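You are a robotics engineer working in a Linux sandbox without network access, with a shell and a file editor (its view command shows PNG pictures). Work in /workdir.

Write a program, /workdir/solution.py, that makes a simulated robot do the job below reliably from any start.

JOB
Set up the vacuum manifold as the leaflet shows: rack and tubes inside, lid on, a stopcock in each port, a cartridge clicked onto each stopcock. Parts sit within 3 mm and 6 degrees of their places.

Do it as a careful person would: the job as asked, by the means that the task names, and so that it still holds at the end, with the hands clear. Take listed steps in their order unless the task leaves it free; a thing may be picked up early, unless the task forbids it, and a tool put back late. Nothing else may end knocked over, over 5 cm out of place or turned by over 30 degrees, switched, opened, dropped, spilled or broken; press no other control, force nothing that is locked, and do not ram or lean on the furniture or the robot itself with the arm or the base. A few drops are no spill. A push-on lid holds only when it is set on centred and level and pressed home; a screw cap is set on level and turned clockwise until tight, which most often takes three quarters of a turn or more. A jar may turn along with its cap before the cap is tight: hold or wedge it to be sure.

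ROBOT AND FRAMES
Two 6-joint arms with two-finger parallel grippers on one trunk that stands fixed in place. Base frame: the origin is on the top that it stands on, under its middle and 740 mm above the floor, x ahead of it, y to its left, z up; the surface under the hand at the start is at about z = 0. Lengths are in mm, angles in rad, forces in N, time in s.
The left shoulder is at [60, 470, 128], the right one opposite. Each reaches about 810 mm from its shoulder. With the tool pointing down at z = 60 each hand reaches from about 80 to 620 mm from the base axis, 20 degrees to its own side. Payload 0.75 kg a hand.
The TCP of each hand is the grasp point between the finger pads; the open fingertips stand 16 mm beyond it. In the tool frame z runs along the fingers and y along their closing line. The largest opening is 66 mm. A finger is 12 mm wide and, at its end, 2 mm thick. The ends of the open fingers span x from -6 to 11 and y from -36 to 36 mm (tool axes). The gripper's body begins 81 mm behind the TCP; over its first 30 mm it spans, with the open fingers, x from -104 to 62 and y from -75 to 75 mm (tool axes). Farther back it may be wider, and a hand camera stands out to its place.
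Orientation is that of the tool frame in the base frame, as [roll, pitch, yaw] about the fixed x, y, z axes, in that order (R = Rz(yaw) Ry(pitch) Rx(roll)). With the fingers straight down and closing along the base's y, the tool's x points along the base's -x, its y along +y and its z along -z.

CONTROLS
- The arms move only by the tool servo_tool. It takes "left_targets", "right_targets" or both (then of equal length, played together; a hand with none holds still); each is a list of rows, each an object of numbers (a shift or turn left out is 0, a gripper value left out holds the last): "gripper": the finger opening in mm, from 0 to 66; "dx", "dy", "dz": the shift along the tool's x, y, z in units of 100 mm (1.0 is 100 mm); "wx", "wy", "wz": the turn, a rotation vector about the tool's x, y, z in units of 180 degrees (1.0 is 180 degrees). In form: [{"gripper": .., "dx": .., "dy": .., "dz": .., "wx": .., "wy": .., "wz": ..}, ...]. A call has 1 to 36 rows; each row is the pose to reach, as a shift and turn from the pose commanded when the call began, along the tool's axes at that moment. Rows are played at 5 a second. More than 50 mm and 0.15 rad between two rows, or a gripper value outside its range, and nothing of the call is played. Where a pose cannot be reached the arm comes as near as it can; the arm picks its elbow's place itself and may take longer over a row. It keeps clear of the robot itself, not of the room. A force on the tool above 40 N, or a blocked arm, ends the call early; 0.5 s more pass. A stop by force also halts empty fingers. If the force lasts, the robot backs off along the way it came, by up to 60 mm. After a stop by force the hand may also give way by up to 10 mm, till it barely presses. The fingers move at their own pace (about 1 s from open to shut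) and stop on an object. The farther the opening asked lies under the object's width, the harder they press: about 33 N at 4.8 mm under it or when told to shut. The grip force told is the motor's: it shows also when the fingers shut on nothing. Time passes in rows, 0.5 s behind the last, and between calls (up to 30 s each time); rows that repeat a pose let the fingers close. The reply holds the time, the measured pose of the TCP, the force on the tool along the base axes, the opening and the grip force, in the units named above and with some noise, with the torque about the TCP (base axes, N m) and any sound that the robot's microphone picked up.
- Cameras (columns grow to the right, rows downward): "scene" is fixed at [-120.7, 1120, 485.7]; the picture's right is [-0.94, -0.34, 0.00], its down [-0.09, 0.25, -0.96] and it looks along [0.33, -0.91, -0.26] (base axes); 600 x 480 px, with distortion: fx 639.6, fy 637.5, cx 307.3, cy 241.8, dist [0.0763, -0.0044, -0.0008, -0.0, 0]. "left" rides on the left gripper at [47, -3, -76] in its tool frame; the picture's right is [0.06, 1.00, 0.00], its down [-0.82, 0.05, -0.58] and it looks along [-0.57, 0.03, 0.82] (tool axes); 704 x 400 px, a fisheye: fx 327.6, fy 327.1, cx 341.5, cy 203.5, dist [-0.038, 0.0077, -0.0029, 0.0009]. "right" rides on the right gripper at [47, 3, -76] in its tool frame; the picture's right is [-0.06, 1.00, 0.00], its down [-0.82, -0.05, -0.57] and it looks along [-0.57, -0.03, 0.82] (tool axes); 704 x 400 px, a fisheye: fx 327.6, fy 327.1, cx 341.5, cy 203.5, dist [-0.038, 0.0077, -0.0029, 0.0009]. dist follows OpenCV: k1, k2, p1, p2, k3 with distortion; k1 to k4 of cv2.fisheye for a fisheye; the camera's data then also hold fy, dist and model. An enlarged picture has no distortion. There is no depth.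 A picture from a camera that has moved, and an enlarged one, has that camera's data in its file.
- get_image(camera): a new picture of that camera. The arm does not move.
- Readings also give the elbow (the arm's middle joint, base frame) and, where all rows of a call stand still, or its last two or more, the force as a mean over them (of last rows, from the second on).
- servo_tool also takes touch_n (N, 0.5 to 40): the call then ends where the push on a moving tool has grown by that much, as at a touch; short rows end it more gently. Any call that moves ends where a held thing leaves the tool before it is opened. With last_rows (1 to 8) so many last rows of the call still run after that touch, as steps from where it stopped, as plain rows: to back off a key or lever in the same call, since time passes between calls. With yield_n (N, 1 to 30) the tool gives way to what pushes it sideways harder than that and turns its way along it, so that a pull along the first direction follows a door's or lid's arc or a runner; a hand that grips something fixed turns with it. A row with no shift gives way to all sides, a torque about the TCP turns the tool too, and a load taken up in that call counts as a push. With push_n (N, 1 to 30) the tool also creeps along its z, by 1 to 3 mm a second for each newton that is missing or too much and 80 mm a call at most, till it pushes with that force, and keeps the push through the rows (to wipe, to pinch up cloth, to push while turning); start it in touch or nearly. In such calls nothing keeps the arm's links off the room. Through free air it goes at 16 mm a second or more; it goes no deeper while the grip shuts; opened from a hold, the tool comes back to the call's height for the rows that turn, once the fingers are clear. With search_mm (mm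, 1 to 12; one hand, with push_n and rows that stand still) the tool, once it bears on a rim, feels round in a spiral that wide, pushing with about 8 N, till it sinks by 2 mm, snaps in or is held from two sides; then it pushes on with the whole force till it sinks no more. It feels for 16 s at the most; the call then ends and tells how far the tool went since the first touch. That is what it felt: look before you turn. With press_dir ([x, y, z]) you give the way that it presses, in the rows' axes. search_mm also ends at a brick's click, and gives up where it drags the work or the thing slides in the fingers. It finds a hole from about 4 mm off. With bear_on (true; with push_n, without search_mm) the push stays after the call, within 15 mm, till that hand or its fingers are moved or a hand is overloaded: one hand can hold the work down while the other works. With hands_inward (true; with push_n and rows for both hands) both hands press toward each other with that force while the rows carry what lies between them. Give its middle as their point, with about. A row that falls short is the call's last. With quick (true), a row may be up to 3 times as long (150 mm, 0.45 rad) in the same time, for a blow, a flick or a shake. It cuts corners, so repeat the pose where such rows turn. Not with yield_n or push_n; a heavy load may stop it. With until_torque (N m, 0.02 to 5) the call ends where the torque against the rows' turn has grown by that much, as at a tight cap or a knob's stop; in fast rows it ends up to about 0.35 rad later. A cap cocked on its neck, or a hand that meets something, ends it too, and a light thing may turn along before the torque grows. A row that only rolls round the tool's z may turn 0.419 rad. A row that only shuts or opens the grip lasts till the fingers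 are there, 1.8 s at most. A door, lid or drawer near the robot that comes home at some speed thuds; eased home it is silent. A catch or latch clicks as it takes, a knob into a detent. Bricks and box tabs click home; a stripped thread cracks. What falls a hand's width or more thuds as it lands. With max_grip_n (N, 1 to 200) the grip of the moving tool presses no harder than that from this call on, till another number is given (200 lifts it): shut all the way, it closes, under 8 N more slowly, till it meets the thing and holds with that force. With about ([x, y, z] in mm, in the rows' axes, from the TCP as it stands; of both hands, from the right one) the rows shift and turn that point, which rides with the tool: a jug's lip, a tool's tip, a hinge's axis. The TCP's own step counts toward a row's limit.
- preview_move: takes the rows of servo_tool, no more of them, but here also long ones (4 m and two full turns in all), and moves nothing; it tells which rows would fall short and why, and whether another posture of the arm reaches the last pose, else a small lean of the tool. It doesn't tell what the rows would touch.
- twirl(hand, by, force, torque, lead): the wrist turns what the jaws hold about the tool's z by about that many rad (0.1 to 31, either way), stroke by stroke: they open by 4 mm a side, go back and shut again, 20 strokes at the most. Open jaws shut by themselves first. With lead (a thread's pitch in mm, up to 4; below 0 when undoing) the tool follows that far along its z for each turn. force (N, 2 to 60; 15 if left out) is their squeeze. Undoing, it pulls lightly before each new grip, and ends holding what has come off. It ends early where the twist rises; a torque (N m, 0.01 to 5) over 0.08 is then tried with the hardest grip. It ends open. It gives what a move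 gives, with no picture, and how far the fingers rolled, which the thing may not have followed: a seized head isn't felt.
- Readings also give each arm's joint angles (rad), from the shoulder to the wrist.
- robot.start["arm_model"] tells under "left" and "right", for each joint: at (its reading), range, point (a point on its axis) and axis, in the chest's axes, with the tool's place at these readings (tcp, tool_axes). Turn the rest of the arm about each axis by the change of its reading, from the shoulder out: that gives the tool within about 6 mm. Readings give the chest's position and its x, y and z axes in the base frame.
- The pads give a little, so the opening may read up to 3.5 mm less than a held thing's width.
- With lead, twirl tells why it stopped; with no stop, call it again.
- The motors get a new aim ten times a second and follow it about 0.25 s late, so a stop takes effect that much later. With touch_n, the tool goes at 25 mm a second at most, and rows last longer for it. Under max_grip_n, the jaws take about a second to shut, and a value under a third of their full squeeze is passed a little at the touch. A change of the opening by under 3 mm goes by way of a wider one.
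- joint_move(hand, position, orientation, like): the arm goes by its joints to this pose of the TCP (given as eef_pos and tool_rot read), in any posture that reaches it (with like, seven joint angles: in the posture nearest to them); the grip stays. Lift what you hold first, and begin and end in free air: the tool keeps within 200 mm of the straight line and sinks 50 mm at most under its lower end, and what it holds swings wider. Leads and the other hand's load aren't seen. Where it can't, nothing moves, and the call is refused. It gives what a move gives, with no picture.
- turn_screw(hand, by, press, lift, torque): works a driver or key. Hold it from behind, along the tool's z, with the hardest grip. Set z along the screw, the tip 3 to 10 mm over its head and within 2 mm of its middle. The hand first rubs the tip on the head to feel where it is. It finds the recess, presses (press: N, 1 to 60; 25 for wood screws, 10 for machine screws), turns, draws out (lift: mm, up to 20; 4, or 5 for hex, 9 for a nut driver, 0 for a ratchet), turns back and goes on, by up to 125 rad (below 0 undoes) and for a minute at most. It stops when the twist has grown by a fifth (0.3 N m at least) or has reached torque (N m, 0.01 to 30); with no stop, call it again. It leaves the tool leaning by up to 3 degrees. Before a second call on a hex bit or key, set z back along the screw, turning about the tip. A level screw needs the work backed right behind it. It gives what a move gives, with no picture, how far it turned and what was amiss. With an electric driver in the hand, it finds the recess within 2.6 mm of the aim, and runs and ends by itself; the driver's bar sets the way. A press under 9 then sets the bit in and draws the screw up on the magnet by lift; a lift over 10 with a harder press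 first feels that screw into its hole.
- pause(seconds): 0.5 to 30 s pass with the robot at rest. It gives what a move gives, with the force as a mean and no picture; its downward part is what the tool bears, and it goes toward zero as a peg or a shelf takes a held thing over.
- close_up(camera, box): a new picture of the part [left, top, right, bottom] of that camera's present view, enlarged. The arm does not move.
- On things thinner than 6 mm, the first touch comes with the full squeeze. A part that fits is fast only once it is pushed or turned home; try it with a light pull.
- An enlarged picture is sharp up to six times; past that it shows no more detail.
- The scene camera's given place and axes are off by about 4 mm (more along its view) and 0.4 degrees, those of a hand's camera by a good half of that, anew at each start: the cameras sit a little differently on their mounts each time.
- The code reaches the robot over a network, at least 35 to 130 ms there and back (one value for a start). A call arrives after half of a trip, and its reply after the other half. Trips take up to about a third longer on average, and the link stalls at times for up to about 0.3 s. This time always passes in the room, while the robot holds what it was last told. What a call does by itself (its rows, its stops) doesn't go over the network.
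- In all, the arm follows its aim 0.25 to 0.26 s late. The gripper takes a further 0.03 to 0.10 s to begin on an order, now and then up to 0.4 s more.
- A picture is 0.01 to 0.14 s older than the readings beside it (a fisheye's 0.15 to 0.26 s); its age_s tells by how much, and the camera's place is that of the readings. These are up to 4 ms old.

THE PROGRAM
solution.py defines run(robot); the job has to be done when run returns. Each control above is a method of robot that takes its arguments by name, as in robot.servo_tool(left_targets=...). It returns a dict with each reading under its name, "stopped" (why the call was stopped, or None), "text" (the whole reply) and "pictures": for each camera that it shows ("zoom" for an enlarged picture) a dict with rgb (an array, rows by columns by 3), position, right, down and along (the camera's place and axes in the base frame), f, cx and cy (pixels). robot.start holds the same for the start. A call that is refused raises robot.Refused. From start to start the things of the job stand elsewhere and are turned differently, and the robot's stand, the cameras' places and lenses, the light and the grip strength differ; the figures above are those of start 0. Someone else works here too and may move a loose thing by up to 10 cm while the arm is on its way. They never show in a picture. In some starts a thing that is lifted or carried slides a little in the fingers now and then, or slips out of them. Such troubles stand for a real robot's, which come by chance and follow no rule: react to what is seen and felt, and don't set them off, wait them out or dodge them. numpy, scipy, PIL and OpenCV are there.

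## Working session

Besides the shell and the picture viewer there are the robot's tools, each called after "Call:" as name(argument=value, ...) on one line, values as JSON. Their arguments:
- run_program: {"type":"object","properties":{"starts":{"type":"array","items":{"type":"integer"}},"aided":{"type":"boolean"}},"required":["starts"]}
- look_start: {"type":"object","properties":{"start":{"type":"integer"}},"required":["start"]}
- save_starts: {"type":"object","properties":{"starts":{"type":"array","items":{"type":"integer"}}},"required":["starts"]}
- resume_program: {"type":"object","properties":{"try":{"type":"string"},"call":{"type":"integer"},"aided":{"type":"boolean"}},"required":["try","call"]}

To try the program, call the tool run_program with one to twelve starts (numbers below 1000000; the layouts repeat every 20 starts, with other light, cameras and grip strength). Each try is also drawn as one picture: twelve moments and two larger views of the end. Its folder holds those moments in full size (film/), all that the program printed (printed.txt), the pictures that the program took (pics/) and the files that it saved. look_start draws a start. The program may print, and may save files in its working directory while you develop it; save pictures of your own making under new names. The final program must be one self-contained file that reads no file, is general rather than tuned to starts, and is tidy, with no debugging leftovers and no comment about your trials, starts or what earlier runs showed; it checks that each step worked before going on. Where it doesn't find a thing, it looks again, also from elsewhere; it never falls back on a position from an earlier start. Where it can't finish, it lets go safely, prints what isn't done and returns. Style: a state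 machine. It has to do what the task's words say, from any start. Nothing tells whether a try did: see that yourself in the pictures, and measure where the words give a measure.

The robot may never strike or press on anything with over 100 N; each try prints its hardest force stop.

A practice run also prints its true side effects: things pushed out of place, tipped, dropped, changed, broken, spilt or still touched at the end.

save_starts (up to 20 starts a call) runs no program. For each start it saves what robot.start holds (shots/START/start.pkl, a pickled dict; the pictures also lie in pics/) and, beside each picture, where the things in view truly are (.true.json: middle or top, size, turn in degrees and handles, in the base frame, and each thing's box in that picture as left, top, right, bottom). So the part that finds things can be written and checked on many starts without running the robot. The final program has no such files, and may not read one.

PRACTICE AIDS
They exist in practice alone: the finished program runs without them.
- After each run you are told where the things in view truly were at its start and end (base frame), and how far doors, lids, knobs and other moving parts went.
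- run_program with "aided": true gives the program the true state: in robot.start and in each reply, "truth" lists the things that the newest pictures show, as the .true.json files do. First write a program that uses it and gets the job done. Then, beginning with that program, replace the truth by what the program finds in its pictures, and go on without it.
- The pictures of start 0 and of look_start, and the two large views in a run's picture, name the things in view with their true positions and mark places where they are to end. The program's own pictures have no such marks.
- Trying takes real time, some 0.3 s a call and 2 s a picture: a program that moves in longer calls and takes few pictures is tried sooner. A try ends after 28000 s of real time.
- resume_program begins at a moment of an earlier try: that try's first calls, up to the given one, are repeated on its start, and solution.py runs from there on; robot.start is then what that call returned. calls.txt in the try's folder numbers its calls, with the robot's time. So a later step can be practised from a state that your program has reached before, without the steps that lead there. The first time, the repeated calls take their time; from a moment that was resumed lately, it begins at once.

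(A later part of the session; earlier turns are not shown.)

```bash
cd /workdir && cat src/f_world.py
```

```text
# ---------------------------------------------------------------- what is where

MARKS = {'stopcock': ('red', 45, ((0, 6, 18), (0, -10, 18))), 'cartridge': ('green', 170, ((0, 0, 60),))}  # mm2, places
ROUGH = {'tube tray': 3, 'parts tray': 2, 'leaflet': 12}  # how much less exact these models are
DOTS = np.array([(u + scale * x, v - .27 * scale * x, 0, red) for x in SLOTS for u, v, scale, red in (  # on the leaflet
    (54.5, 194, .335, 1), (-151, 79, .326, 1), (-48.5, 80, .262, 1), (-48.5, 92.5, .262, -1), (53, 109, .33, -1))])
MISLEADING = {  # the known things that are masked in a search
    'tube tray': ('parts tray', 'tank', 'leaflet'), 'parts tray': ('tube tray', 'tank', 'leaflet'),
    'tank': ('tube tray', 'parts tray', 'leaflet'), 'rack': ('lid', 'leaflet'),
    'lid': ('rack', 'tank', 'leaflet'), 'tube': ('tube', 'cartridge', 'leaflet')}
ALIKE = {  # other poses in which a thing looks much the same
    'tube': [pose(90 * Z, np.pi * X)], 'tube tray': [turned(Z, np.pi)], 'parts tray': [turned(Z, np.pi)],
    'rack': pose([30 * X, -30 * X]), 'lid': pose([30 * X, -30 * X]), 'tank': []}
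NOZZLE = np.array([-86, -55, 30])  # on the tank
COUNTS = {**dict.fromkeys(BIG, 1), 'tube': 6, 'stopcock': 6, 'cartridge': 6}
ON_TABLE = Block((-60, -680, -10), (800, 590, 100))
HIGH, LOW = 300, 110  # how high things not yet found may be: at first, and once the big ones are known
WALLS = {0: 520, -90: 585}  # the bearings of the walls, in degrees, and how near they can be
Hint = namedtuple('Hint', 'kind at eye')


def meet(eye, rays, height):
    """Where falling sight lines come to that height."""
    return eye + rays * ((height - eye[2]) / np.minimum(rays[..., 2], -.01))[..., None]


@lru_cache(None)
def wall(bearing, distance):
    return Block((distance, -2000, 0), (2000, 2000, 2000), on=turned(Z, bearing * DEG))


def resting(kind, n):
    """Random poses over the origin in which a small part stands or lies, on the table or on something low."""
    spin, yaw = RANDOM.uniform(-np.pi, np.pi, (2, n))
    tilt = np.where(RANDOM.random(n) < (.1 if kind in ROUND else .25), 0, RANDOM.normal(90, RANDOM.choice([6, 15, 30], n))) * DEG
    T = turned(Z, yaw) @ turned(Y, tilt) @ turned(Z, spin)
    corners = np.concatenate([solid.corners for solid in SHAPES[kind]])
    T[:, 2, 3] = RANDOM.choice([0, 0, 0, 4, 4, 11, 18, 32], n) - (T[:, 2, :3] @ corners.T).min(1)
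    return T


def resolution(thing, M):
    """The covariance of what one picture cannot tell about a pose in the camera's frame."""
    size, distance, ray = thing.box.size, norm(M[:3, 3]), unit(M[:3, 3])
    R = spread(.08 + distance / 1800, 14 / size + distance / 5000)
    R[:3, :3] += np.outer(ray, ray) * (distance * (.1 / size + .002)) ** 2
    return R * ROUGH.get(thing.kind, 1) ** 2


class World:
    """The filter's covariance P, the things found so far, and hints: where colours suggest a small part."""

    def __init__(self):
        self.P, self.nodes, self.things, self.hints = np.zeros((0, 0)), [], [], []
        self.table = Node(self, None, np.eye(4), spread(0, 0))
        self.clutter = HIGH
        self.strayed = {}  # where a thing of that kind was when it went missing
        self.seams = {bearing: [] for bearing in WALLS}  # how far away each wall was seen to meet the table top

    def walls(self):
        """A wall that has not been seen is taken to be right behind the things."""
        corners, out = [thing.corners for thing in self.things if thing.kind in BIG and not thing.parent], []
        for bearing, seams in self.seams.items():
            behind = np.max(np.reshape(corners, (-1, 3)) @ turned(Z, bearing * DEG)[:3, 0], initial=WALLS[bearing])
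            seams = [seam for seam in seams if seam > behind - 15]
            out.append(wall(bearing, int(np.median(seams[-3:]) - 10 if seams else behind)))
        return out

    def all(self, kind):
        return [thing for thing in self.things if thing.kind == kind]

    def the(self, kind):
        return next(iter(self.all(kind)), None)

    def add(self, kind, parent, local, doubt):
        self.things.append(Thing(self, kind, parent, local, doubt))
        return self.things[-1]

    def missing(self, kind):
        return len(self.all(kind)) < COUNTS[kind] or (kind in BIG and kind in self.strayed)

    def lose(self, thing):
        """A small part is forgotten; a big one keeps what is on it, and stays in the way till it is found again."""
        self.strayed[thing.kind], thing.seat = thing.middle, None
        if thing.kind not in BIG:
            self.things.remove(thing)
        elif isinstance(thing.parent, Arm):
            thing.reset(None, pose(thing.pose[:3, 3] * (1, 1, 0), heading(thing.pose[:3, 0]) * Z), spread(30, 10))

    def forget(self):
        """What a false find has put into the filter cannot be taken out again, so all is to be found anew."""
        self.things, self.hints, self.strayed = [], [], {}
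        for node in self.nodes:
            node.reset(node.parent, *node.first)

    def hidden(self, eye, points, but=None):
        """Which of these points the known things hide from the eye."""
        out = first_hit(POLE, eye, points) < 1
        for thing in self.things:
            back = inverse(thing.pose)
            start, ends = place(back, eye), carry(back, points)
            near = np.flatnonzero(thing.box.hit(start, ends - start, 0) < 1)
            if len(near) and thing is not but:
                out[near] |= first_hit(thing.solids, start, ends[near], -.2) < 1 - 1.5 / norm(ends[near] - start)
        return out

    def edges(self, picture, kind, but=None):
        """A function from a pose in the camera's frame to the edges that would show."""
        C = picture.arm.lens.pose

        def visible(M):
            found = outline(SHAPES[kind], inverse(M)[:3, 3], max(5 * norm(M[:3, 3]) / picture.f, .4))
            keep = found[0][:, 2] > -2 if kind == 'fingertips' else ~self.hidden(C[:3, 3], carry(C @ M, found[0]), but)
            return [column[keep] for column in found]
        return visible

    def share(self, picture, kind, M, but=None):
        """How much of the outline shows."""
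        C, points = picture.arm.lens.pose, outline(SHAPES[kind], inverse(M)[:3, 3], bounds(kind).size / 20)[0]
        shows = picture.shows(picture.pixels(carry(M, points))) & (carry(M, points)[:, 2] > 20)
        return np.mean(shows & ~self.hidden(C[:3, 3], carry(C @ M, points), but)) if shows.any() else 0.

    def showing(self, picture, thing):
        return self.share(picture, thing.kind, thing.seen_from(picture.arm.lens)[0], thing)

    def locate(self, picture, thing, extra, searches):
        """The best fit within what is known of the thing's pose, widened by extra."""
        M0, S = thing.expected(picture.arm.lens)
        S, edges, pixel = S + extra, self.edges(picture, thing.kind, thing), norm(M0[:3, 3]) / picture.f
        doubt = np.sqrt(np.trace(S[:2, :2]) + np.trace(S[3:, 3:]) * (thing.box.size / 4) ** 2)
        S = S + resolution(thing, M0)
        fit = Fit(picture, edges, M0, M0, S, (int(np.clip(2 * doubt / pixel, 5, 14)), 5, 3))
        for _ in range(searches):
            if doubt < 3 * pixel or fit.matched > .78:
                break
            blurs = np.geomspace(np.clip(doubt / 2, 2 * pixel, thing.box.size / 10), max(1.5 * pixel, .4), 4)
            start = picture.sift(thing.kind, nudged(M0, scatter(S, 400)), S / 4, blurs)[0]
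            fit = max(fit, Fit(picture, edges, start, M0, S, (7, 4, 3)), key=lambda f: f.merit)
        return fit

    def track(self, picture, thing, searches=1, loose=True):
        """Refits a known thing, allowing a loose one to have shifted. True: seen, False: gone, None: out of sight."""
        lens, share = picture.arm.lens, self.showing(picture, thing)
        if share < (.02 if thing.kind in BIG and (searches > 1 or thing.kind not in ROUGH) else .25):
            return None
        fit, shifted = self.locate(picture, thing, 0, min(searches, 2)), False
        if fit.count < 25:
            return None
        extra = thing.leeway()
        if loose and share > .3 and not (fit.sound() and (searches == 1 or fit.matched > .72)):
            axes = twice(thing.seen_from(lens)[0] @ inverse(thing.local))
            other = self.locate(picture, thing, axes @ extra @ axes.T, searches)
            shifted = other.sound() and other.matched > .62 and (other.merit > 1.15 * fit.merit or not fit.sound())
        if shifted:
            fit = other
            thing.blur(extra)
        if fit.sound():
            thing.observe(lens, fit.M, fit.H, fit.pull, resolution(thing, fit.M))
        return True if fit.sound() else False if share > .25 else None

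    def update(self, picture, chief=(), reach=250, kinds=COUNTS):
        """Refits the chief things and the near ones, the most telling first, and spots new ones; returns those seen."""
        def telling(thing):
            return thing.parent is picture.arm, self.showing(picture, thing) * thing.box.size / ROUGH.get(thing.kind, 1)

        seen, eye = [], picture.arm.lens.pose[None, :3, 3]
        kinds = set(kinds) - ({'rack', 'tube'} if any(lid.seat for lid in self.all('lid')) else set())
        near = [thing for thing in self.things if thing in chief or (thing.kind in kinds and thing.distance(eye) < reach)]
        for thing in sorted(near, key=telling, reverse=True):
            found = self.track(picture, thing, 4 if thing in chief else 1)
            if found:
                seen.append(thing)
            thing.misses = 0 if found else thing.misses + (found is False)
        return seen + self.spot(picture)

    def propose(self, picture, kind, poses, doubt, blurs):
        """The best fit that a search among these poses in the room leads to."""
        C, S = picture.arm.lens.expected(None)
        best = picture.sift(kind, inverse(C) @ poses, twice(C).T @ doubt @ twice(C), blurs)[0]
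        moved = lever((C @ best)[:3, 3] - C[:3, 3])
        S = twice(C).T @ (4 * doubt + moved @ S @ moved.T) @ twice(C)
        fits = [Fit(picture, self.edges(picture, kind, self.the(kind) if kind in BIG else None), M, M, S, (8, 5, 3))
                for M in best @ np.array([np.eye(4), *ALIKE[kind]])]
        return max(fits, key=lambda fit: fit.merit)

    def discover(self, picture):
        """Searches the picture for the missing things that have no coloured mark."""
        back, free = inverse(picture.arm.lens.pose), picture.free
        for kind in filter(self.missing, (*BIG[:-1], 'tube')):
            for thing in self.things:
                if thing.kind in MISLEADING[kind] and not (thing.kind in BIG and self.missing(thing.kind)):
                    picture.free = picture.free & np.isinf(picture.depths(thing.solids[:3], back @ thing.pose, 2))
            places = self.places(picture, kind)
            if len(places) > 500:
                (self.find_tube if kind == 'tube' else self.find_upright)(picture, kind, places)
            picture.free = free
        if self.missing('leaflet'):
            self.find_leaflet(picture)
        for bearing in WALLS:
            self.find_seam(picture, bearing)

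    def places(self, picture, kind):
        """Random places on the table that the picture shows, most of them near where such a thing went missing."""
        C, pixels = picture.arm.lens.pose, RANDOM.uniform(0, picture.free.shape[::-1], (16000, 2))
        places = meet(C[:3, 3], picture.rays(pixels) @ C[:3, :3].T, 0)
        if kind in self.strayed:
            places[:10000] = RANDOM.normal(self.strayed[kind], 70, (10000, 3)) * (1, 1, 0)
        return places[picture.shows(picture.pixels(carry(inverse(C), places))) & (ON_TABLE.distance(places) < 0)]

    def find_upright(self, picture, kind, places):
        poses = pose(places, np.outer(RANDOM.uniform(-np.pi, np.pi, len(places)), Z))
        if kind == 'tank':  # its brass nozzle is a yellow speck, even through the glass
            C, rays = picture.arm.lens.pose, picture.specks(2, .05, 25)[1]
            if not len(rays):
                return
            poses[:, :3, 3] = meet(C[:3, 3], RANDOM.choice(rays, len(poses)) @ C[:3, :3].T, NOZZLE[2])
            poses = poses @ pose(-NOZZLE)
        fit = self.propose(picture, kind, poses, spread((10, 10, 5), (1.5, 1.5, 6)), (12, 12, 8, 5, 3, 2))
        if 'tray' in kind:
            other = 'tube tray' if kind == 'parts tray' else 'parts tray'
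            rival = self.propose(picture, other, np.array([picture.arm.lens.pose @ fit.M]), spread(2, .3), (2, 2))
            kind, fit = max((kind, fit), (other, rival), key=lambda pair: pair[1].merit)
        share = self.share(picture, kind, fit.M, self.the(kind))
        if fit.sound() and fit.matched > .68 and share > (.5 if kind == 'tank' else .65) and self.missing(kind):
            self.adopt(picture, kind, fit)

    def holes(self, kind, table):
        """The poses that such a part has in its seats, or in its stations."""
        name, spots, _ = table[kind]
        return [owner.pose @ pose(spot) for owner in self.all(name) for spot in spots]

    def find_tube(self, picture, kind, places):
        if kind not in self.strayed:
            return
        poses = resting(kind, len(places))
        poses[:, :2, 3] = places[:, :2] - 45 * poses[:, :2, 2]
        holes = np.array(self.holes(kind, SEATS) + self.holes(kind, STATIONS))
        for poses, doubt, blurs in ((holes, spread(1, 1), (2, 1.5, 1)), (poses, spread(5, 5), (5, 5, 3, 2, 1.3))):
            fit = self.propose(picture, kind, poses, doubt, blurs)
            if fit.sound() and fit.matched > .7 and self.share(picture, kind, fit.M) > .3:
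                return self.enter(picture, kind, fit)

    def find_leaflet(self, picture):
        """Its edges are faint, but its drawings show rows of red handles and green bands."""
        C, dots = picture.arm.lens.pose, carry(LEAN, DOTS[:, :3])
        tint, rays = picture.specks(1, .06, 80)
        rays, turns = rays @ C[:3, :3].T, turned(Z, np.arange(0, 360, 4) * DEG)
        poses = np.concatenate([pose(meet(C[:3, 3], rays, dot[2]))[:, None] @ turns @ pose(-dot) for dot in dots[10:13]])
        poses = poses[ON_TABLE.distance(poses[:, 0, :3, 3]) < 30].reshape(-1, 4, 4)
        if not len(poses):
            return
        for reach in (6, 4, 2, 1, 0):
            at = picture.pixels(carry(inverse(C) @ poses, dots))
            score = (np.tanh(sample(tint, at)[..., 1] * DOTS[:, 3] / .06) * picture.shows(at)).sum(1)
            best = poses[np.argsort(-score)[:20]]
            steps = scatter(spread(reach, (reach / 5, reach / 5, reach / 3)), (60, len(best)))
            poses = np.r_[best, nudged(best, steps).reshape(-1, 4, 4)]
        if score.max() > max(19, .8 * picture.shows(at[score.argmax()]).sum()):
            M = inverse(C) @ best[0]
            S = twice(C).T @ loosely('leaflet', best[0], 6, 2) @ twice(C)
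            fit = Fit(picture, self.edges(picture, 'leaflet'), M, M, S, (8, 5, 3))
            if fit.matched > .45:
                self.adopt(picture, 'leaflet', fit)

    def find_seam(self, picture, bearing):
        """A wall meets the table top in a dark line."""
        C, distances = picture.arm.lens.pose, np.arange(WALLS[bearing] - 12, 1000, 2)
        points = carry(turned(Z, bearing * DEG), grid(distances, np.arange(-560 * (not bearing), 600, 20), [0]))
        at = picture.pixels(carry(inverse(C), points))
        shows = picture.shows(at) & ~self.hidden(C[:3, 3], points)
        light = np.where(shows, np.log(sample(picture.levels[0], at)[:, 0] + 15), np.nan).reshape(len(distances), -1)
        darker = np.tanh((np.minimum(light[:-12], light[12:]) - light[6:-6]) / .15)
        score = np.nansum(darker, 1) / (np.isfinite(darker).sum(1) + 4)
        if score.max() > .6:
            self.seams[bearing].append(distances[6 + score.argmax()])

    def adopt(self, picture, kind, fit):
        """Adds a big thing, on the table or on the tray under it."""
        lens = picture.arm.lens
        W = lens.pose @ fit.M
        raised = kind in ('rack', 'lid')
        level = pose((*W[:2, 3], 2 * raised), heading(W[:3, 0]) * Z)
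        thing = self.the(kind) or self.add(kind, None, level, 0)
        thing.reset(None, level, spread((30, 30, .2 + 2 * raised), (.05 + .5 * raised,) * 2 + (20,)))
        thing.observe(lens, fit.M, fit.H, fit.pull, resolution(thing, fit.M))
        self.strayed.pop(kind, None)
        thing.misses = 0
        for at in STATIONS['tube'][1] if kind == 'tube tray' and not self.all('tube') else ():
            self.add('tube', thing, pose(at), spread((1, 1, .5), (1, 1, 0)))

    def explains(self, eye, ray, kind):
        """Whether a patch of that kind's colour on this sight line may be on a known thing."""
        for thing in self.things:
            back = inverse(thing.pose)
            if thing.kind == kind and (thing.parent or not thing.misses):
                if norm(np.cross(carry(thing.pose, MARKS[kind][2]) - eye, ray)).min() < 8 + norm(thing.middle - eye) / 60:
                    return True
            elif thing.kind == 'leaflet' or thing.kind == 'tank':
                solid = thing.solids[0 if thing.kind == 'leaflet' else -2]
                if np.isfinite(solid.hit(place(back, eye), ray[None] @ back[:3, :3].T, -2)):
                    return True
        return False

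    def spot(self, picture):
        """Makes small parts of the unexplained coloured patches that show sharply enough, and hints of the rest."""
        lens, found = picture.arm.lens, []
        eye, back = lens.pose[:3, 3], inverse(lens.pose)
        self.hints = [hint for hint in self.hints
                      if not picture.shows(picture.pixels(place(back, hint.at))) or self.hidden(eye, hint.at[None])[0]]
        for kind, (paint, area, marks) in MARKS.items():
            for ray, size in sorted(picture.blobs(paint), key=lambda blob: -blob[1])[:40]:
                ray = back[:3, :3].T @ ray
                at = meet(eye, ray, np.array([15, 45]))
                at = at[int(self.hidden(eye, at[:1])[0])]
                if ON_TABLE.distance(at[None]) > 0 or not .15 < size * norm(at - eye) ** 2 / area < 4 or self.explains(eye, ray, kind):
                    continue
                part = self.identify(picture, kind, ray) if norm(at - eye) / picture.f < .42 else None
                if part:
                    found.append(part)
                elif all(hint.kind != kind or norm(hint.at - at) > 15 for hint in self.hints):
                    self.hints.append(Hint(kind, at, eye))
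        self.hints = [hint for hint in self.hints if not self.explains(hint.eye, unit(hint.at - hint.eye), hint.kind)]
        return found

    def identify(self, picture, kind, ray):
        """The small part whose coloured mark lies on this sight line, if its shape fits there."""
        C, marks = picture.arm.lens.pose, MARKS[kind][2]

        def telling(poses, most):  # seen end on, a round part is only circles, which fit too much
            return poses[(np.abs(poses[:, :3, 2] @ (ray @ C[:3, :3])) < most) | (kind not in ROUND)]

        poses = resting(kind, 4000)
        at = carry(poses, marks)[np.arange(4000), np.arange(4000) % len(marks)]
        poses[:, :3, 3] += meet(C[:3, 3], ray, at[:, 2]) - at
        poses = telling(inverse(C) @ poses, .88)
        ups = (C @ poses)[:, 2, :3] * (kind not in ROUND, kind not in ROUND, 1.2)
        sorts, guesses = np.c_[ups, -ups[:, :2]].argmax(1), []  # by the side that is up
        keep = 60 // len(set(sorts))
        for sort in set(sorts):
            rough = picture.sift(kind, poses[sorts == sort], spread((1.2, 1.2, 5), 6), (2, 2, 1.4, 1), marks[0], .15, keep)
            for flip in pose(marks[0]) @ turned(Y, [0, np.pi]) @ pose(np.negative(marks[0])):
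                fine = picture.sift(kind, rough[:3 * keep] @ flip, spread((.4, .4, 3), 3.5), (1, 1, .7, .5), marks[0], 1, keep)
                guesses += list(telling(fine, .93)[:1])
        guesses = list(picture.sift(kind, np.array(guesses), None, (.5,))[:3]) if guesses else []
        for T in self.holes(kind, STATIONS) * (kind in ROUND):
            miss = meet(C[:3, 3], ray, place(T, marks[0])[2]) - place(T, marks[0])
            if norm(miss) < 16:
                poses = inverse(C) @ nudged(T, scatter(spread(3, 1), 300) + np.r_[miss / 2, 0 * Z])
                guesses.append(picture.sift(kind, poses, spread(1, 1), (1.4, 1, .7, .5), marks[0], .3)[0])
        fits = [Fit(picture, self.edges(picture, kind), M, M, loosely(kind, M, 5, 8), (7, 4, 3)) for M in guesses]
        fit = max(fits, key=lambda fit: fit.merit * (1 + .08 * (C @ fit.M)[2, 2] * (kind not in ROUND)), default=None)
        return self.enter(picture, kind, fit) if fit and fit.sound() and self.share(picture, kind, fit.M) > .55 else None

    def enter(self, picture, kind, fit):
        """Adds a small part, or takes the fit for a known one that is about there."""
        lens = picture.arm.lens
        W = lens.pose @ fit.M
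        near = [old for old in self.all(kind) if norm(old.middle - place(W, old.box.corners.mean(0))) < (20 if old.misses else 7)]
        thing = near[0] if near else self.add(kind, None, W, 0)
        local = inverse(thing.parent.pose) @ W if thing.parent else W
        thing.reset(thing.parent, local, loosely(kind, local, 30, 30))
        thing.observe(lens, fit.M, fit.H, fit.pull, resolution(thing, fit.M))
        thing.misses = 0
        return thing
```

```bash
cd /workdir && cat src/g_plan.py src/h_eye.py
```

```text
# ---------------------------------------------------------------- keeping clear

ROOM = [Block((-900, -900, -99), (999, 999, 0)), *POLE,
        *(solid for x, y, _ in SHOULDERS.values() for solid in (
            post(112, 0, 22, at=(x, y)), post(72, 0, 170, at=(x, y)), slab(70, 60, 0, 80, at=(x - 120, y))))]
ELSEWHERE = {'left': Block((-900, -900, 0), (999, -330, 2000)), 'right': Block((-900, 330, 0), (999, 999, 2000))}
LIMBS = ((1, Rod((0, 0, 0), (0, 0, 300), 30)), (2, Rod((0, 0, 0), (0, 0, 270), 20)))
BALLS = np.array([  # frame, x, y, z, radius
    *((6, 0, y, -85, 29) for y in (-54, -18, 18, 54)), (6, 47, 0, -78, 21), (6, -88, 0, -122, 29), (6, -55, 0, -125, 29),
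    (6, 0, 0, -130, 40), (6, 0, 0, -165, 38), (6, 0, 0, -200, 38), *((2, 0, 0, z, 34) for z in range(50, 300, 50)),
    (2, 0, 0, 0, 55), *((1, 0, 0, z, 32) for z in (150, 200, 250, 300))], float)


@lru_cache(64)
def finger_balls(gap):
    back = np.array([1, 4, 8, 13, 20, 30, 42, 58])
    return np.array([(6, 3.45 - .1 * d + across * (5 + .3 * d - r), side * (gap / 2 + .07 * d + r), 16 - d, r)
                     for d, r in zip(back, .8 + .2 * back) for across in (-1, 0, 1) for side in (-1, 1)])


@lru_cache(None)
def lattice(box):
    return grid(*(np.linspace(a, b, int((b - a) / 25) + 2) for a, b in zip(*box.corners[[0, -1]])))


def clearance(arm, q, gap, skip=(), load=None):
    """For each set of joint angles: the room round the arm and its load (30 at most), and their lowest height."""
    balls = np.r_[BALLS, finger_balls(gap)]
    if load:
        balls = np.r_[balls, [(6, *point, 0) for point in carry(load.local, lattice(load.box))]]
    F = frames(arm.side, q)
    points = np.concatenate([carry(F[i], balls[balls[:, 0] == i, 1:4]) for i in (6, 2, 1)], 1)
    radii = np.concatenate([balls[balls[:, 0] == i, 4] for i in (6, 2, 1)])
    lowest = (points[..., 2] - radii)[:, :-4].min(1)
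    room = np.full(points.shape[:2], 30.)
    for i, limb in LIMBS:
        hand = carry(inverse(F[i]), points[:, :7]).reshape(-1, 3)
        room[:, :7] = np.minimum(room[:, :7], limb.distance(hand).reshape(-1, 7) - radii[:7] + 12)
    points, radii, room = points.reshape(-1, 3), np.tile(radii, len(q)), room.ravel()
    groups = [(np.eye(4), solid, [solid]) for solid in ROOM + arm.world.walls() + [ELSEWHERE[arm.side]]]
    groups += [(thing.pose, thing.box, thing.solids) for thing in arm.world.things
               if thing not in skip and not isinstance(thing.parent, Arm)]
    reach = np.ascontiguousarray(np.r_[points.T - radii, -points.T - radii])
    for T, box, solids in groups:
        corners = carry(T, box.corners)
        near = np.flatnonzero((reach < np.r_[corners.max(0), -corners.min(0)][:, None] + 30).all(0))
        local = carry(inverse(T), points[near])
        for solid in solids if len(near) else ():
            if not (isinstance(solid, Rod) and solid.length < .1):
                room[near] = np.minimum(room[near], solid.distance(local) - radii[near])
    return np.c_[room.reshape(len(q), -1).min(1), lowest]


def route(arm, goal, care=1.):
    """A clear joint path to the goal, or None; near its ends it needs little more room than they have."""
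    ends = np.array([arm.q, goal])
    T, rooms = frames(arm.side, ends)[6], clearance(arm, ends, arm.gap, load=arm.held)

    def roomy(q):
        away = norm(frames(arm.side, q)[6, :, None, :3, 3] - T[:, :3, 3])
        wanted = np.minimum((rooms - 1 / care + care * away[..., None] * (.08, .35)).min(1), (18 * care, arm.world.clutter * care))
        return (clearance(arm, q, arm.gap, load=arm.held) > wanted).all(1)

    @lru_cache(None)
    def clear(i, j):
        return roomy(dense(arm.side, stops[[i, j]], 12, .1)).all()

    shifts = [pose(up * Z - back * end[:3, 2]) @ end for end in T for up, back in grid((0, 50, 120, 200), (0, 70, 150))[1:]]
    raised = [np.r_[q[0], lean, elbow, q[3:]] for q in ends for lean, elbow in ((-.3, 1.5), (-.1, .9), (q[1] - .4, q[2]))]
    stops = np.r_[joints(arm.side, np.array(shifts)), raised, RANDOM.normal(np.linspace(*ends, 20) - (0, .4, 0, 0, 0, 0), .3)]
    stops = stops[within(stops)]
    stops = np.r_[ends, stops[roomy(stops)]] if len(stops) else ends
    lengths = norm((stops[:, None] - stops) * (2, 2, 2, 1, 1, .5)) + .1
    for _ in range(120):
        before, way = dijkstra(lengths, indices=1, return_predecessors=True)[1], [0]
        while way[-1] not in (1, -9999):
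            way.append(before[way[-1]])
        if way[-1] != 1:
            break
        legs = sorted(zip(way, way[1:]), key=min)
        blocked = next((leg for leg in legs if not clear(*sorted(leg))), None)
        if blocked is None:
            return stops[way[1:]]
        lengths[blocked] = lengths[blocked[::-1]] = np.inf
    return None


def viewpoints(arm, targets, distance, yaws, tilts, aside):
    """Joint angles at which the camera has the targets that far away, and that far aside of the tool's z."""
    T = pointing(yaws, tilts)
    T[:, :3, 3] = targets - place(T, arm.mount[:3, 3] + distance * np.array([-np.sin(aside), 0, np.cos(aside)]))
    q = joints(arm.side, T)
    q = q[within(q)]
    return q[(clearance(arm, q, OPEN, load=arm.held) > (20, arm.world.clutter)).all(1)] if len(q) else q


# ---------------------------------------------------------------- going about and looking

class Hands:
    """Both arms, of which one works at a time."""

    def __init__(self, robot):
        self.world = World()
        self.arms = [Arm(self.world, robot, side) for side in SHOULDERS]
        self.examined, self.restarts = [], 0
        self.cells = grid(np.arange(0, 780, 35), np.arange(-605, 500, 35), [15])
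        self.likely = np.exp(-((self.cells[:, 0] - 330) / 500) ** 2 - ((self.cells[:, 1] + 50) / 600) ** 2)
        self.unseen = self.likely.copy()

    def park(self, arm):
        q = joints(arm.side, pose((300, SHOULDERS[arm.side][1], 330)) @ pointing(0, 0))
        if norm(arm.q - q) > .1:
            self.go(arm, [q], False)

    def go(self, arm, goals, alone=True):
        """Takes the arm to the first of these joint angles that it finds a way to."""
        if alone:
            self.park(next(other for other in self.arms if other is not arm))
        arm.affirm()
        for care, q in itertools.product((1, .6, .3), goals):
            path = route(arm, q, care) if np.isfinite(q).all() else None
            if path is not None:
                return arm.follow(path)
        raise Trouble(f'no clear way for the {arm.side} arm')

    def sight(self, arm, q, points, near=560):
        """How well each point would show from these joint angles, from 0 to 1; it should be that near."""
        T = frames(arm.side, q)[6]
        C = T @ arm.lens.local
        seen = carry(inverse(C), points)
        field = arm.extent / 2 - (60, 15) if arm.held else arm.extent[1] / 2 - 15
        shows = (np.abs(arm.fisheye(seen) - arm.extent / 2) < field).all(1) & (seen[:, 2] > 60)
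        in_front = [(T, jaws(arm.gap), -4), (T @ arm.held.local, arm.held.solids, 0)] if arm.held else [(T, jaws(OPEN), -4)]
        for W, solids, shrink in in_front:
            shows &= first_hit(solids, place(inverse(W), C[:3, 3]), carry(inverse(W), points), shrink) > 1
        shows[shows] = ~self.world.hidden(C[:3, 3], points[shows], arm.held)
        return shows * np.clip(1.3 * unit(C[:3, 3] - points)[:, 2], 0, 1) * np.minimum(near / norm(seen), 1) ** 2

    def visit(self, targets, distance, worth):
        """Goes to the view of one of the targets that is worth most for the way to it."""
        options = []
        for arm in [arm for arm in self.arms if arm.held] or self.arms:
            q = viewpoints(arm, targets[RANDOM.integers(len(targets), size=500)], distance,
                           RANDOM.uniform(-np.pi, np.pi, 500), RANDOM.uniform(-55, 35, 500) * DEG, 22 * DEG)
            options += [(worth(arm, q) / (8 + norm(q - arm.q)), arm, q) for q in q[:30] if norm(q - arm.q) > .3]
        if not options:
            raise Trouble('no view can be reached')
        options.sort(key=lambda option: -option[0])
        arm = options[0][1]
        self.go(arm, [q for _, other, q in options if other is arm][:3])
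        if not arm.held and arm.gap < OPEN - 5:
            arm.grip(OPEN)
        return arm

    def view(self, points, distance):
        """A picture of the points from about that far."""
        arm = self.visit(points.mean(0)[None], distance, lambda arm, q: self.sight(arm, q, points, distance).sum())
        return arm.close_up(points, 45)

    def glance(self, arm, T, points):
        """Goes to a place near the tool pose T from which the points show past what the hand holds."""
        steps = scatter(spread((50, 50, 20), 12), 300) + np.r_[35 * Z, 0 * Z]
        q = joints(arm.side, nudged(T, steps * (1.6 if arm.held.kind in BIG else 1)))
        q = q[within(q) & (norm(q - arm.q) > .3)]
        q = q[clearance(arm, q, arm.gap, load=arm.held)[:, 0] > 14][:60] if len(q) else q
        home = joints(arm.side, T)
        self.go(arm, sorted(q, key=lambda q: -self.sight(arm, q, points, 220).sum() / (2 + norm(q - home)))[:3])

    def survey(self):
        """Looks from high up at what has been seen least."""
        targets = self.cells[RANDOM.choice(len(self.cells), 100, p=self.unseen / self.unseen.sum())]
        distance = RANDOM.uniform(*(480, 520) if self.world.clutter > LOW else (330, 480))
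        arm = self.visit(targets, distance, lambda arm, q: self.unseen @ self.sight(arm, q, self.cells))
        self.unseen += .002 * self.likely - .8 * self.unseen * self.sight(arm, arm.q, self.cells)
        self.scan(arm)

    def scan(self, arm):
        """Searches all that the camera has in view."""
        picture = arm.close_up([place(arm.lens.pose, Z)], 200)
        self.world.update(picture, (), 900, [kind for kind in BIG if not self.world.missing(kind)])
        for thing in self.world.things:
            if thing.kind in BIG and thing.misses > 1 and not (thing.seat or self.world.missing(thing.kind)):
                self.lose(thing)
        if self.world.strayed and self.world.clutter > LOW and self.restarts < 2:
            self.world.forget()
            self.unseen, self.restarts = self.likely.copy(), self.restarts + 1
        self.world.discover(picture)

    def lose(self, thing):
        """The next surveys are to look first round where it was."""
        self.unseen += 2 * np.exp(-(norm(self.cells[:, :2] - thing.middle[:2]) / 110) ** 2)
        self.examined.clear()
        self.world.lose(thing)

    def review(self, part):
        """Looks at a part from a new side; unless it is down in its seat, it is lost if it does not show."""
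        picture = self.view(carry(part.pose, part.box.corners * 1.3), 240)
        if part not in self.world.update(picture, [part], 400) and not part.settled:
            self.lose(part)

    def visits(self, hint):
        return [old for old in self.examined if old.kind == hint.kind and norm(old.at - hint.at) < 35]

    def examine(self, hint):
        """Enlarges a hint from a new, slanting side, and the others that show well from there."""
        world = self.world
        points = np.array([hint.at] + [other.at for other in world.hints])
        stale = unit([Z] + [old.eye - old.at for old in self.visits(hint)])

        def worth(arm, q):
            sight, eye = self.sight(arm, q, points, 300), place(frames(arm.side, q)[6], arm.mount[:3, 3])
            return sight[0] * (3 + sight.sum()) * min(norm(stale - unit(eye - hint.at)).min(), .55)

        self.examined.append(hint)
        arm = self.visit(points[:1], 280, worth)
        self.examined[-1] = hint._replace(eye=arm.lens.pose[:3, 3])
        for other in [hint] + world.hints:
            if any(other is left for left in world.hints) and self.sight(arm, arm.q, other.at[None], 300)[0] > .45:
                world.update(arm.close_up([other.at], 75), (), 380)
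```

```bash
cd /workdir && awk 'length>120 {print FILENAME":"FNR":"length}' src/*.py | wc -l; awk 'length>120 {print FILENAME":"FNR":"$0}' src/*.py; which black ruff yapf autopep8 pyflakes flake8 pycodestyle 2>/dev/null; python -c "import pyflakes" 
```

```text
55
src/a_geo.py:103:    'white': (.25, 0, 0), 'metal': (.05, 0, 0), 'pale': (-.1, 0, 0), 'grey': (-.35, 0, 0), 'dark': (-1, 0, 0), 'hole': (-1.5, 0, 0),
src/a_geo.py:216:    points, tangents, out = (np.concatenate(column) for column in zip(*(run for s in solids for run in s.edges(eye, step))))
src/b_mod.py:37:            *(post(7.75, 16, 29.7, 'metal', (False, True), (x, 0)) for x in SLOTS), *(disc(4.4, 29.7, 'pale', (x, 0)) for x in SLOTS)],
src/b_mod.py:44:                       *(disc(r, z, 'hole', (x, y)) for r, z, x in zip((3.45, 8.4), (18, 31), BARS) for y in range(-95, 96, 38))),
src/b_mod.py:45:    'leaflet': [printed(-210, 1, 420, 302, 'white', 0, (-3, 0)), printed(-198, 279, 268, 19, 'pale'), printed(109, 50, 92, 39, 'pale'),
src/b_mod.py:46:                *(printed(x, y, 11, 22, 'dark') for x, y in ((-201, 249), (-97, 249), (6, 249), (109, 249), (-200, 114), (-97, 114))),
src/b_mod.py:47:                *(printed(*patch, -.25) for patch in ((-198, 172, 93, 61, 'grey'), (-95, 172, 93, 61, 'pale'), (8, 172, 93, 61, 'pale'),
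src/b_mod.py:75:    return [Block((*section(base, side)[:2], 16 - length), (*section(base, side)[2:], end), 'dark', False, section(tip, side))
src/b_mod.py:84:    return fingers(gap, 62, (-26, 3.5, 22, 27), (-2, 0, 8.5, 2)) + fingers(gap, 80, (-45, 8, 26, 52), (-25, 5, 22, 36), -41)
src/c_vis.py:75:        peaks = np.argwhere((height == cv2.dilate(height, np.ones((5, 5)))) & (height > least) & (colour[..., channel] > least))
src/c_vis.py:85:        """For each pose, the evidence for that kind's edges, from blur mm to both sides; plain weighs the uncoloured ones."""
src/c_vis.py:96:        evidence = np.tanh(evidence / np.where(vivid, .4, np.clip(blur / 10, .08, .25))) * (self.shows(inner) & self.shows(outer))
src/c_vis.py:146:        self.least = np.linalg.eigvals(np.linalg.solve(whole, found)).real.min()  # the share matched in the worst direction
src/e_arm.py:58:        self.trim, self.push = np.zeros(6), np.zeros(3)  # what is added to the commands; the force that the hand is to exert
src/e_arm.py:181:        hand = picture.depths(jaws(self.gap), inverse(self.lens.local), .3 + 2 * np.sqrt(self.lens.expected(self)[1][0, 0]))
src/e_arm.py:183:        picture.free &= hand >= (picture.depths(self.held.solids, self.held.seen_from(self.lens)[0], 2) if self.held else np.inf)
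src/f_world.py:37:    tilt = np.where(RANDOM.random(n) < (.1 if kind in ROUND else .25), 0, RANDOM.normal(90, RANDOM.choice([6, 15, 30], n))) * DEG
src/f_world.py:170:        near = [thing for thing in self.things if thing in chief or (thing.kind in kinds and thing.distance(eye) < reach)]
src/f_world.py:250:        poses = np.concatenate([pose(meet(C[:3, 3], rays, dot[2]))[:, None] @ turns @ pose(-dot) for dot in dots[10:13]])
src/f_world.py:298:                if norm(np.cross(carry(thing.pose, MARKS[kind][2]) - eye, ray)).min() < 8 + norm(thing.middle - eye) / 60:
src/f_world.py:317:                if ON_TABLE.distance(at[None]) > 0 or not .15 < size * norm(at - eye) ** 2 / area < 4 or self.explains(eye, ray, kind):
src/f_world.py:342:            rough = picture.sift(kind, poses[sorts == sort], spread((1.2, 1.2, 5), 6), (2, 2, 1.4, 1), marks[0], .15, keep)
src/f_world.py:344:                fine = picture.sift(kind, rough[:3 * keep] @ flip, spread((.4, .4, 3), 3.5), (1, 1, .7, .5), marks[0], 1, keep)
src/f_world.py:354:        return self.enter(picture, kind, fit) if fit and fit.sound() and self.share(picture, kind, fit.M) > .55 else None
src/f_world.py:360:        near = [old for old in self.all(kind) if norm(old.middle - place(W, old.box.corners.mean(0))) < (20 if old.misses else 7)]
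src/g_plan.py:11:    *((6, 0, y, -85, 29) for y in (-54, -18, 18, 54)), (6, 47, 0, -78, 21), (6, -88, 0, -122, 29), (6, -55, 0, -125, 29),
src/g_plan.py:63:        wanted = np.minimum((rooms - 1 / care + care * away[..., None] * (.08, .35)).min(1), (18 * care, arm.world.clutter * care))
src/g_plan.py:70:    shifts = [pose(up * Z - back * end[:3, 2]) @ end for end in T for up, back in grid((0, 50, 120, 200), (0, 70, 150))[1:]]
src/g_plan.py:71:    raised = [np.r_[q[0], lean, elbow, q[3:]] for q in ends for lean, elbow in ((-.3, 1.5), (-.1, .9), (q[1] - .4, q[2]))]
src/g_plan.py:72:    stops = np.r_[joints(arm.side, np.array(shifts)), raised, RANDOM.normal(np.linspace(*ends, 20) - (0, .4, 0, 0, 0, 0), .3)]
src/h_eye.py:39:        in_front = [(T, jaws(arm.gap), -4), (T @ arm.held.local, arm.held.solids, 0)] if arm.held else [(T, jaws(OPEN), -4)]
src/i_grasp.py:18:                 *(Grip(21.4, grid([18], (2, 5.5)), ANY_TILT, 1, pose(-3.2 * Y, yaw * Z), False) for yaw in (0, np.pi))],
src/i_grasp.py:49:    G = level @ spins(kind) @ grip.on @ pose(height[..., None] * Z) @ pointing(0, tilt) @ pose((reach[..., None] - 16) * Z - 3 * X)
src/i_grasp.py:51:    points = carry(inverse(G), np.concatenate(corners + [(ends + np.roll(ends, 8, 0)) / 2 for ends in corners])).reshape(-1, 3)
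src/i_grasp.py:61:    ok = np.isfinite(cost) & within(q) & within(joints(arm.side, pose(rise * Z) @ T)) & within(joints(arm.side, T @ pose(-45 * Z)))
src/i_grasp.py:74:    return within(q).all() and np.abs(np.diff(q, axis=0)).max() < .4 and clearance(arm, q, gap, (part,))[:, 0].min() > least - .3
src/i_grasp.py:82:    return T, strain(arm, T, seat.depth + HOVER, width + 6, part, cost + 6 * (norm(sight[..., :2]) - .5) ** 2 + 3 * unseen)
src/i_grasp.py:103:        cost = np.where((slant < manner.slant) & ((W @ G)[..., 2, 2] < 0), cost + 8 * slant + whim * RANDOM.random(cost.shape), np.inf)
src/i_grasp.py:170:    """How far the part is off its seat, as a share of the 3 mm and 6 degrees allowed; a rack's outer tubes count too."""
src/i_grasp.py:208:                part.seat = next((seat for seat in self.free(part.kind, STATIONS) if misfit(part, seat, False) < 3), None)
src/i_grasp.py:213:        T = pose(RANDOM.uniform((80, -400, 0), (600, 400, 0), (600, 3)), np.outer(RANDOM.uniform(-np.pi, np.pi, 600), Z)) @ rest
src/i_grasp.py:223:            moves = [move for arm in self.arms for move in plan(arm, part, part.pose if W is None else W, seats, manner, self.whim)]
src/i_grasp.py:253:        costs = np.array([[direct[part, seat].cost if (part, seat) in direct else 99 for seat in seats] for part in loose])
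src/i_grasp.py:259:        for pair in sorted(((loose[i], seats[j]) for i, j in zip(*linear_sum_assignment(costs))), key=hardness, reverse=True):
src/j_job.py:62:        points, chief = (np.r_[part.corners, self.mouth()], (part, self.move.seat.owner)) if seat else (part.corners, (part,))
src/j_job.py:79:            if self.tries(('first survey', self.hands.restarts), 40 if any(map(self.world.missing, BIG)) else 18 * unsure):
src/j_job.py:89:        self.hands.examine(min(hints, key=lambda hint: 1000 * len(visits(hint)) + norm(hint.at - self.arms[1].pose[:3, 3])))
src/j_job.py:96:        points = np.concatenate([carry(part.pose, part.box.corners[1::2] + Z) for part in parts or self.world.all('tank')])
src/j_job.py:109:        if kind and (world.missing(SEATS[kind][0]) or len(world.all(kind)) == len(self.seated(kind)) or kind in BIG and world.missing(kind)):
src/j_job.py:114:        covered = self.seated('rack', 'tube') * len(self.seated('lid')) + [part.seat.owner for part in self.seated('cartridge')]
src/j_job.py:176:        ends = (place(grip, 10 * Z)[2] + np.array([[-8], [8]])) * grip[2, :3]  # the fingers centre these points of its axis
src/j_job.py:204:        self.move = replan(self.move, wanted + planner.free(part.kind, STATIONS) + [self.origin] + planner.spots(part)) or self.move
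src/j_job.py:210:            if glances and seat.depth and seat.owner.misses and all(thing.base is not seat.owner.base for thing in seen):
src/j_job.py:243:            aside = turned(Z, 2.1 * peck + 2.4 * self.count['jam'])[:2, 0] * (peck > 0) * min(.8 + .2 * self.count['jam'], 2)
src/j_job.py:309:        if part not in self.look(15, True) + [part] * part.settled and part not in self.look(60, True) and (part.misses or not seat.depth):Traceback (most recent call last):
  File "<string>", line 1, in <module>
    import pyflakes
ModuleNotFoundError: No module named 'pyflakes'
```

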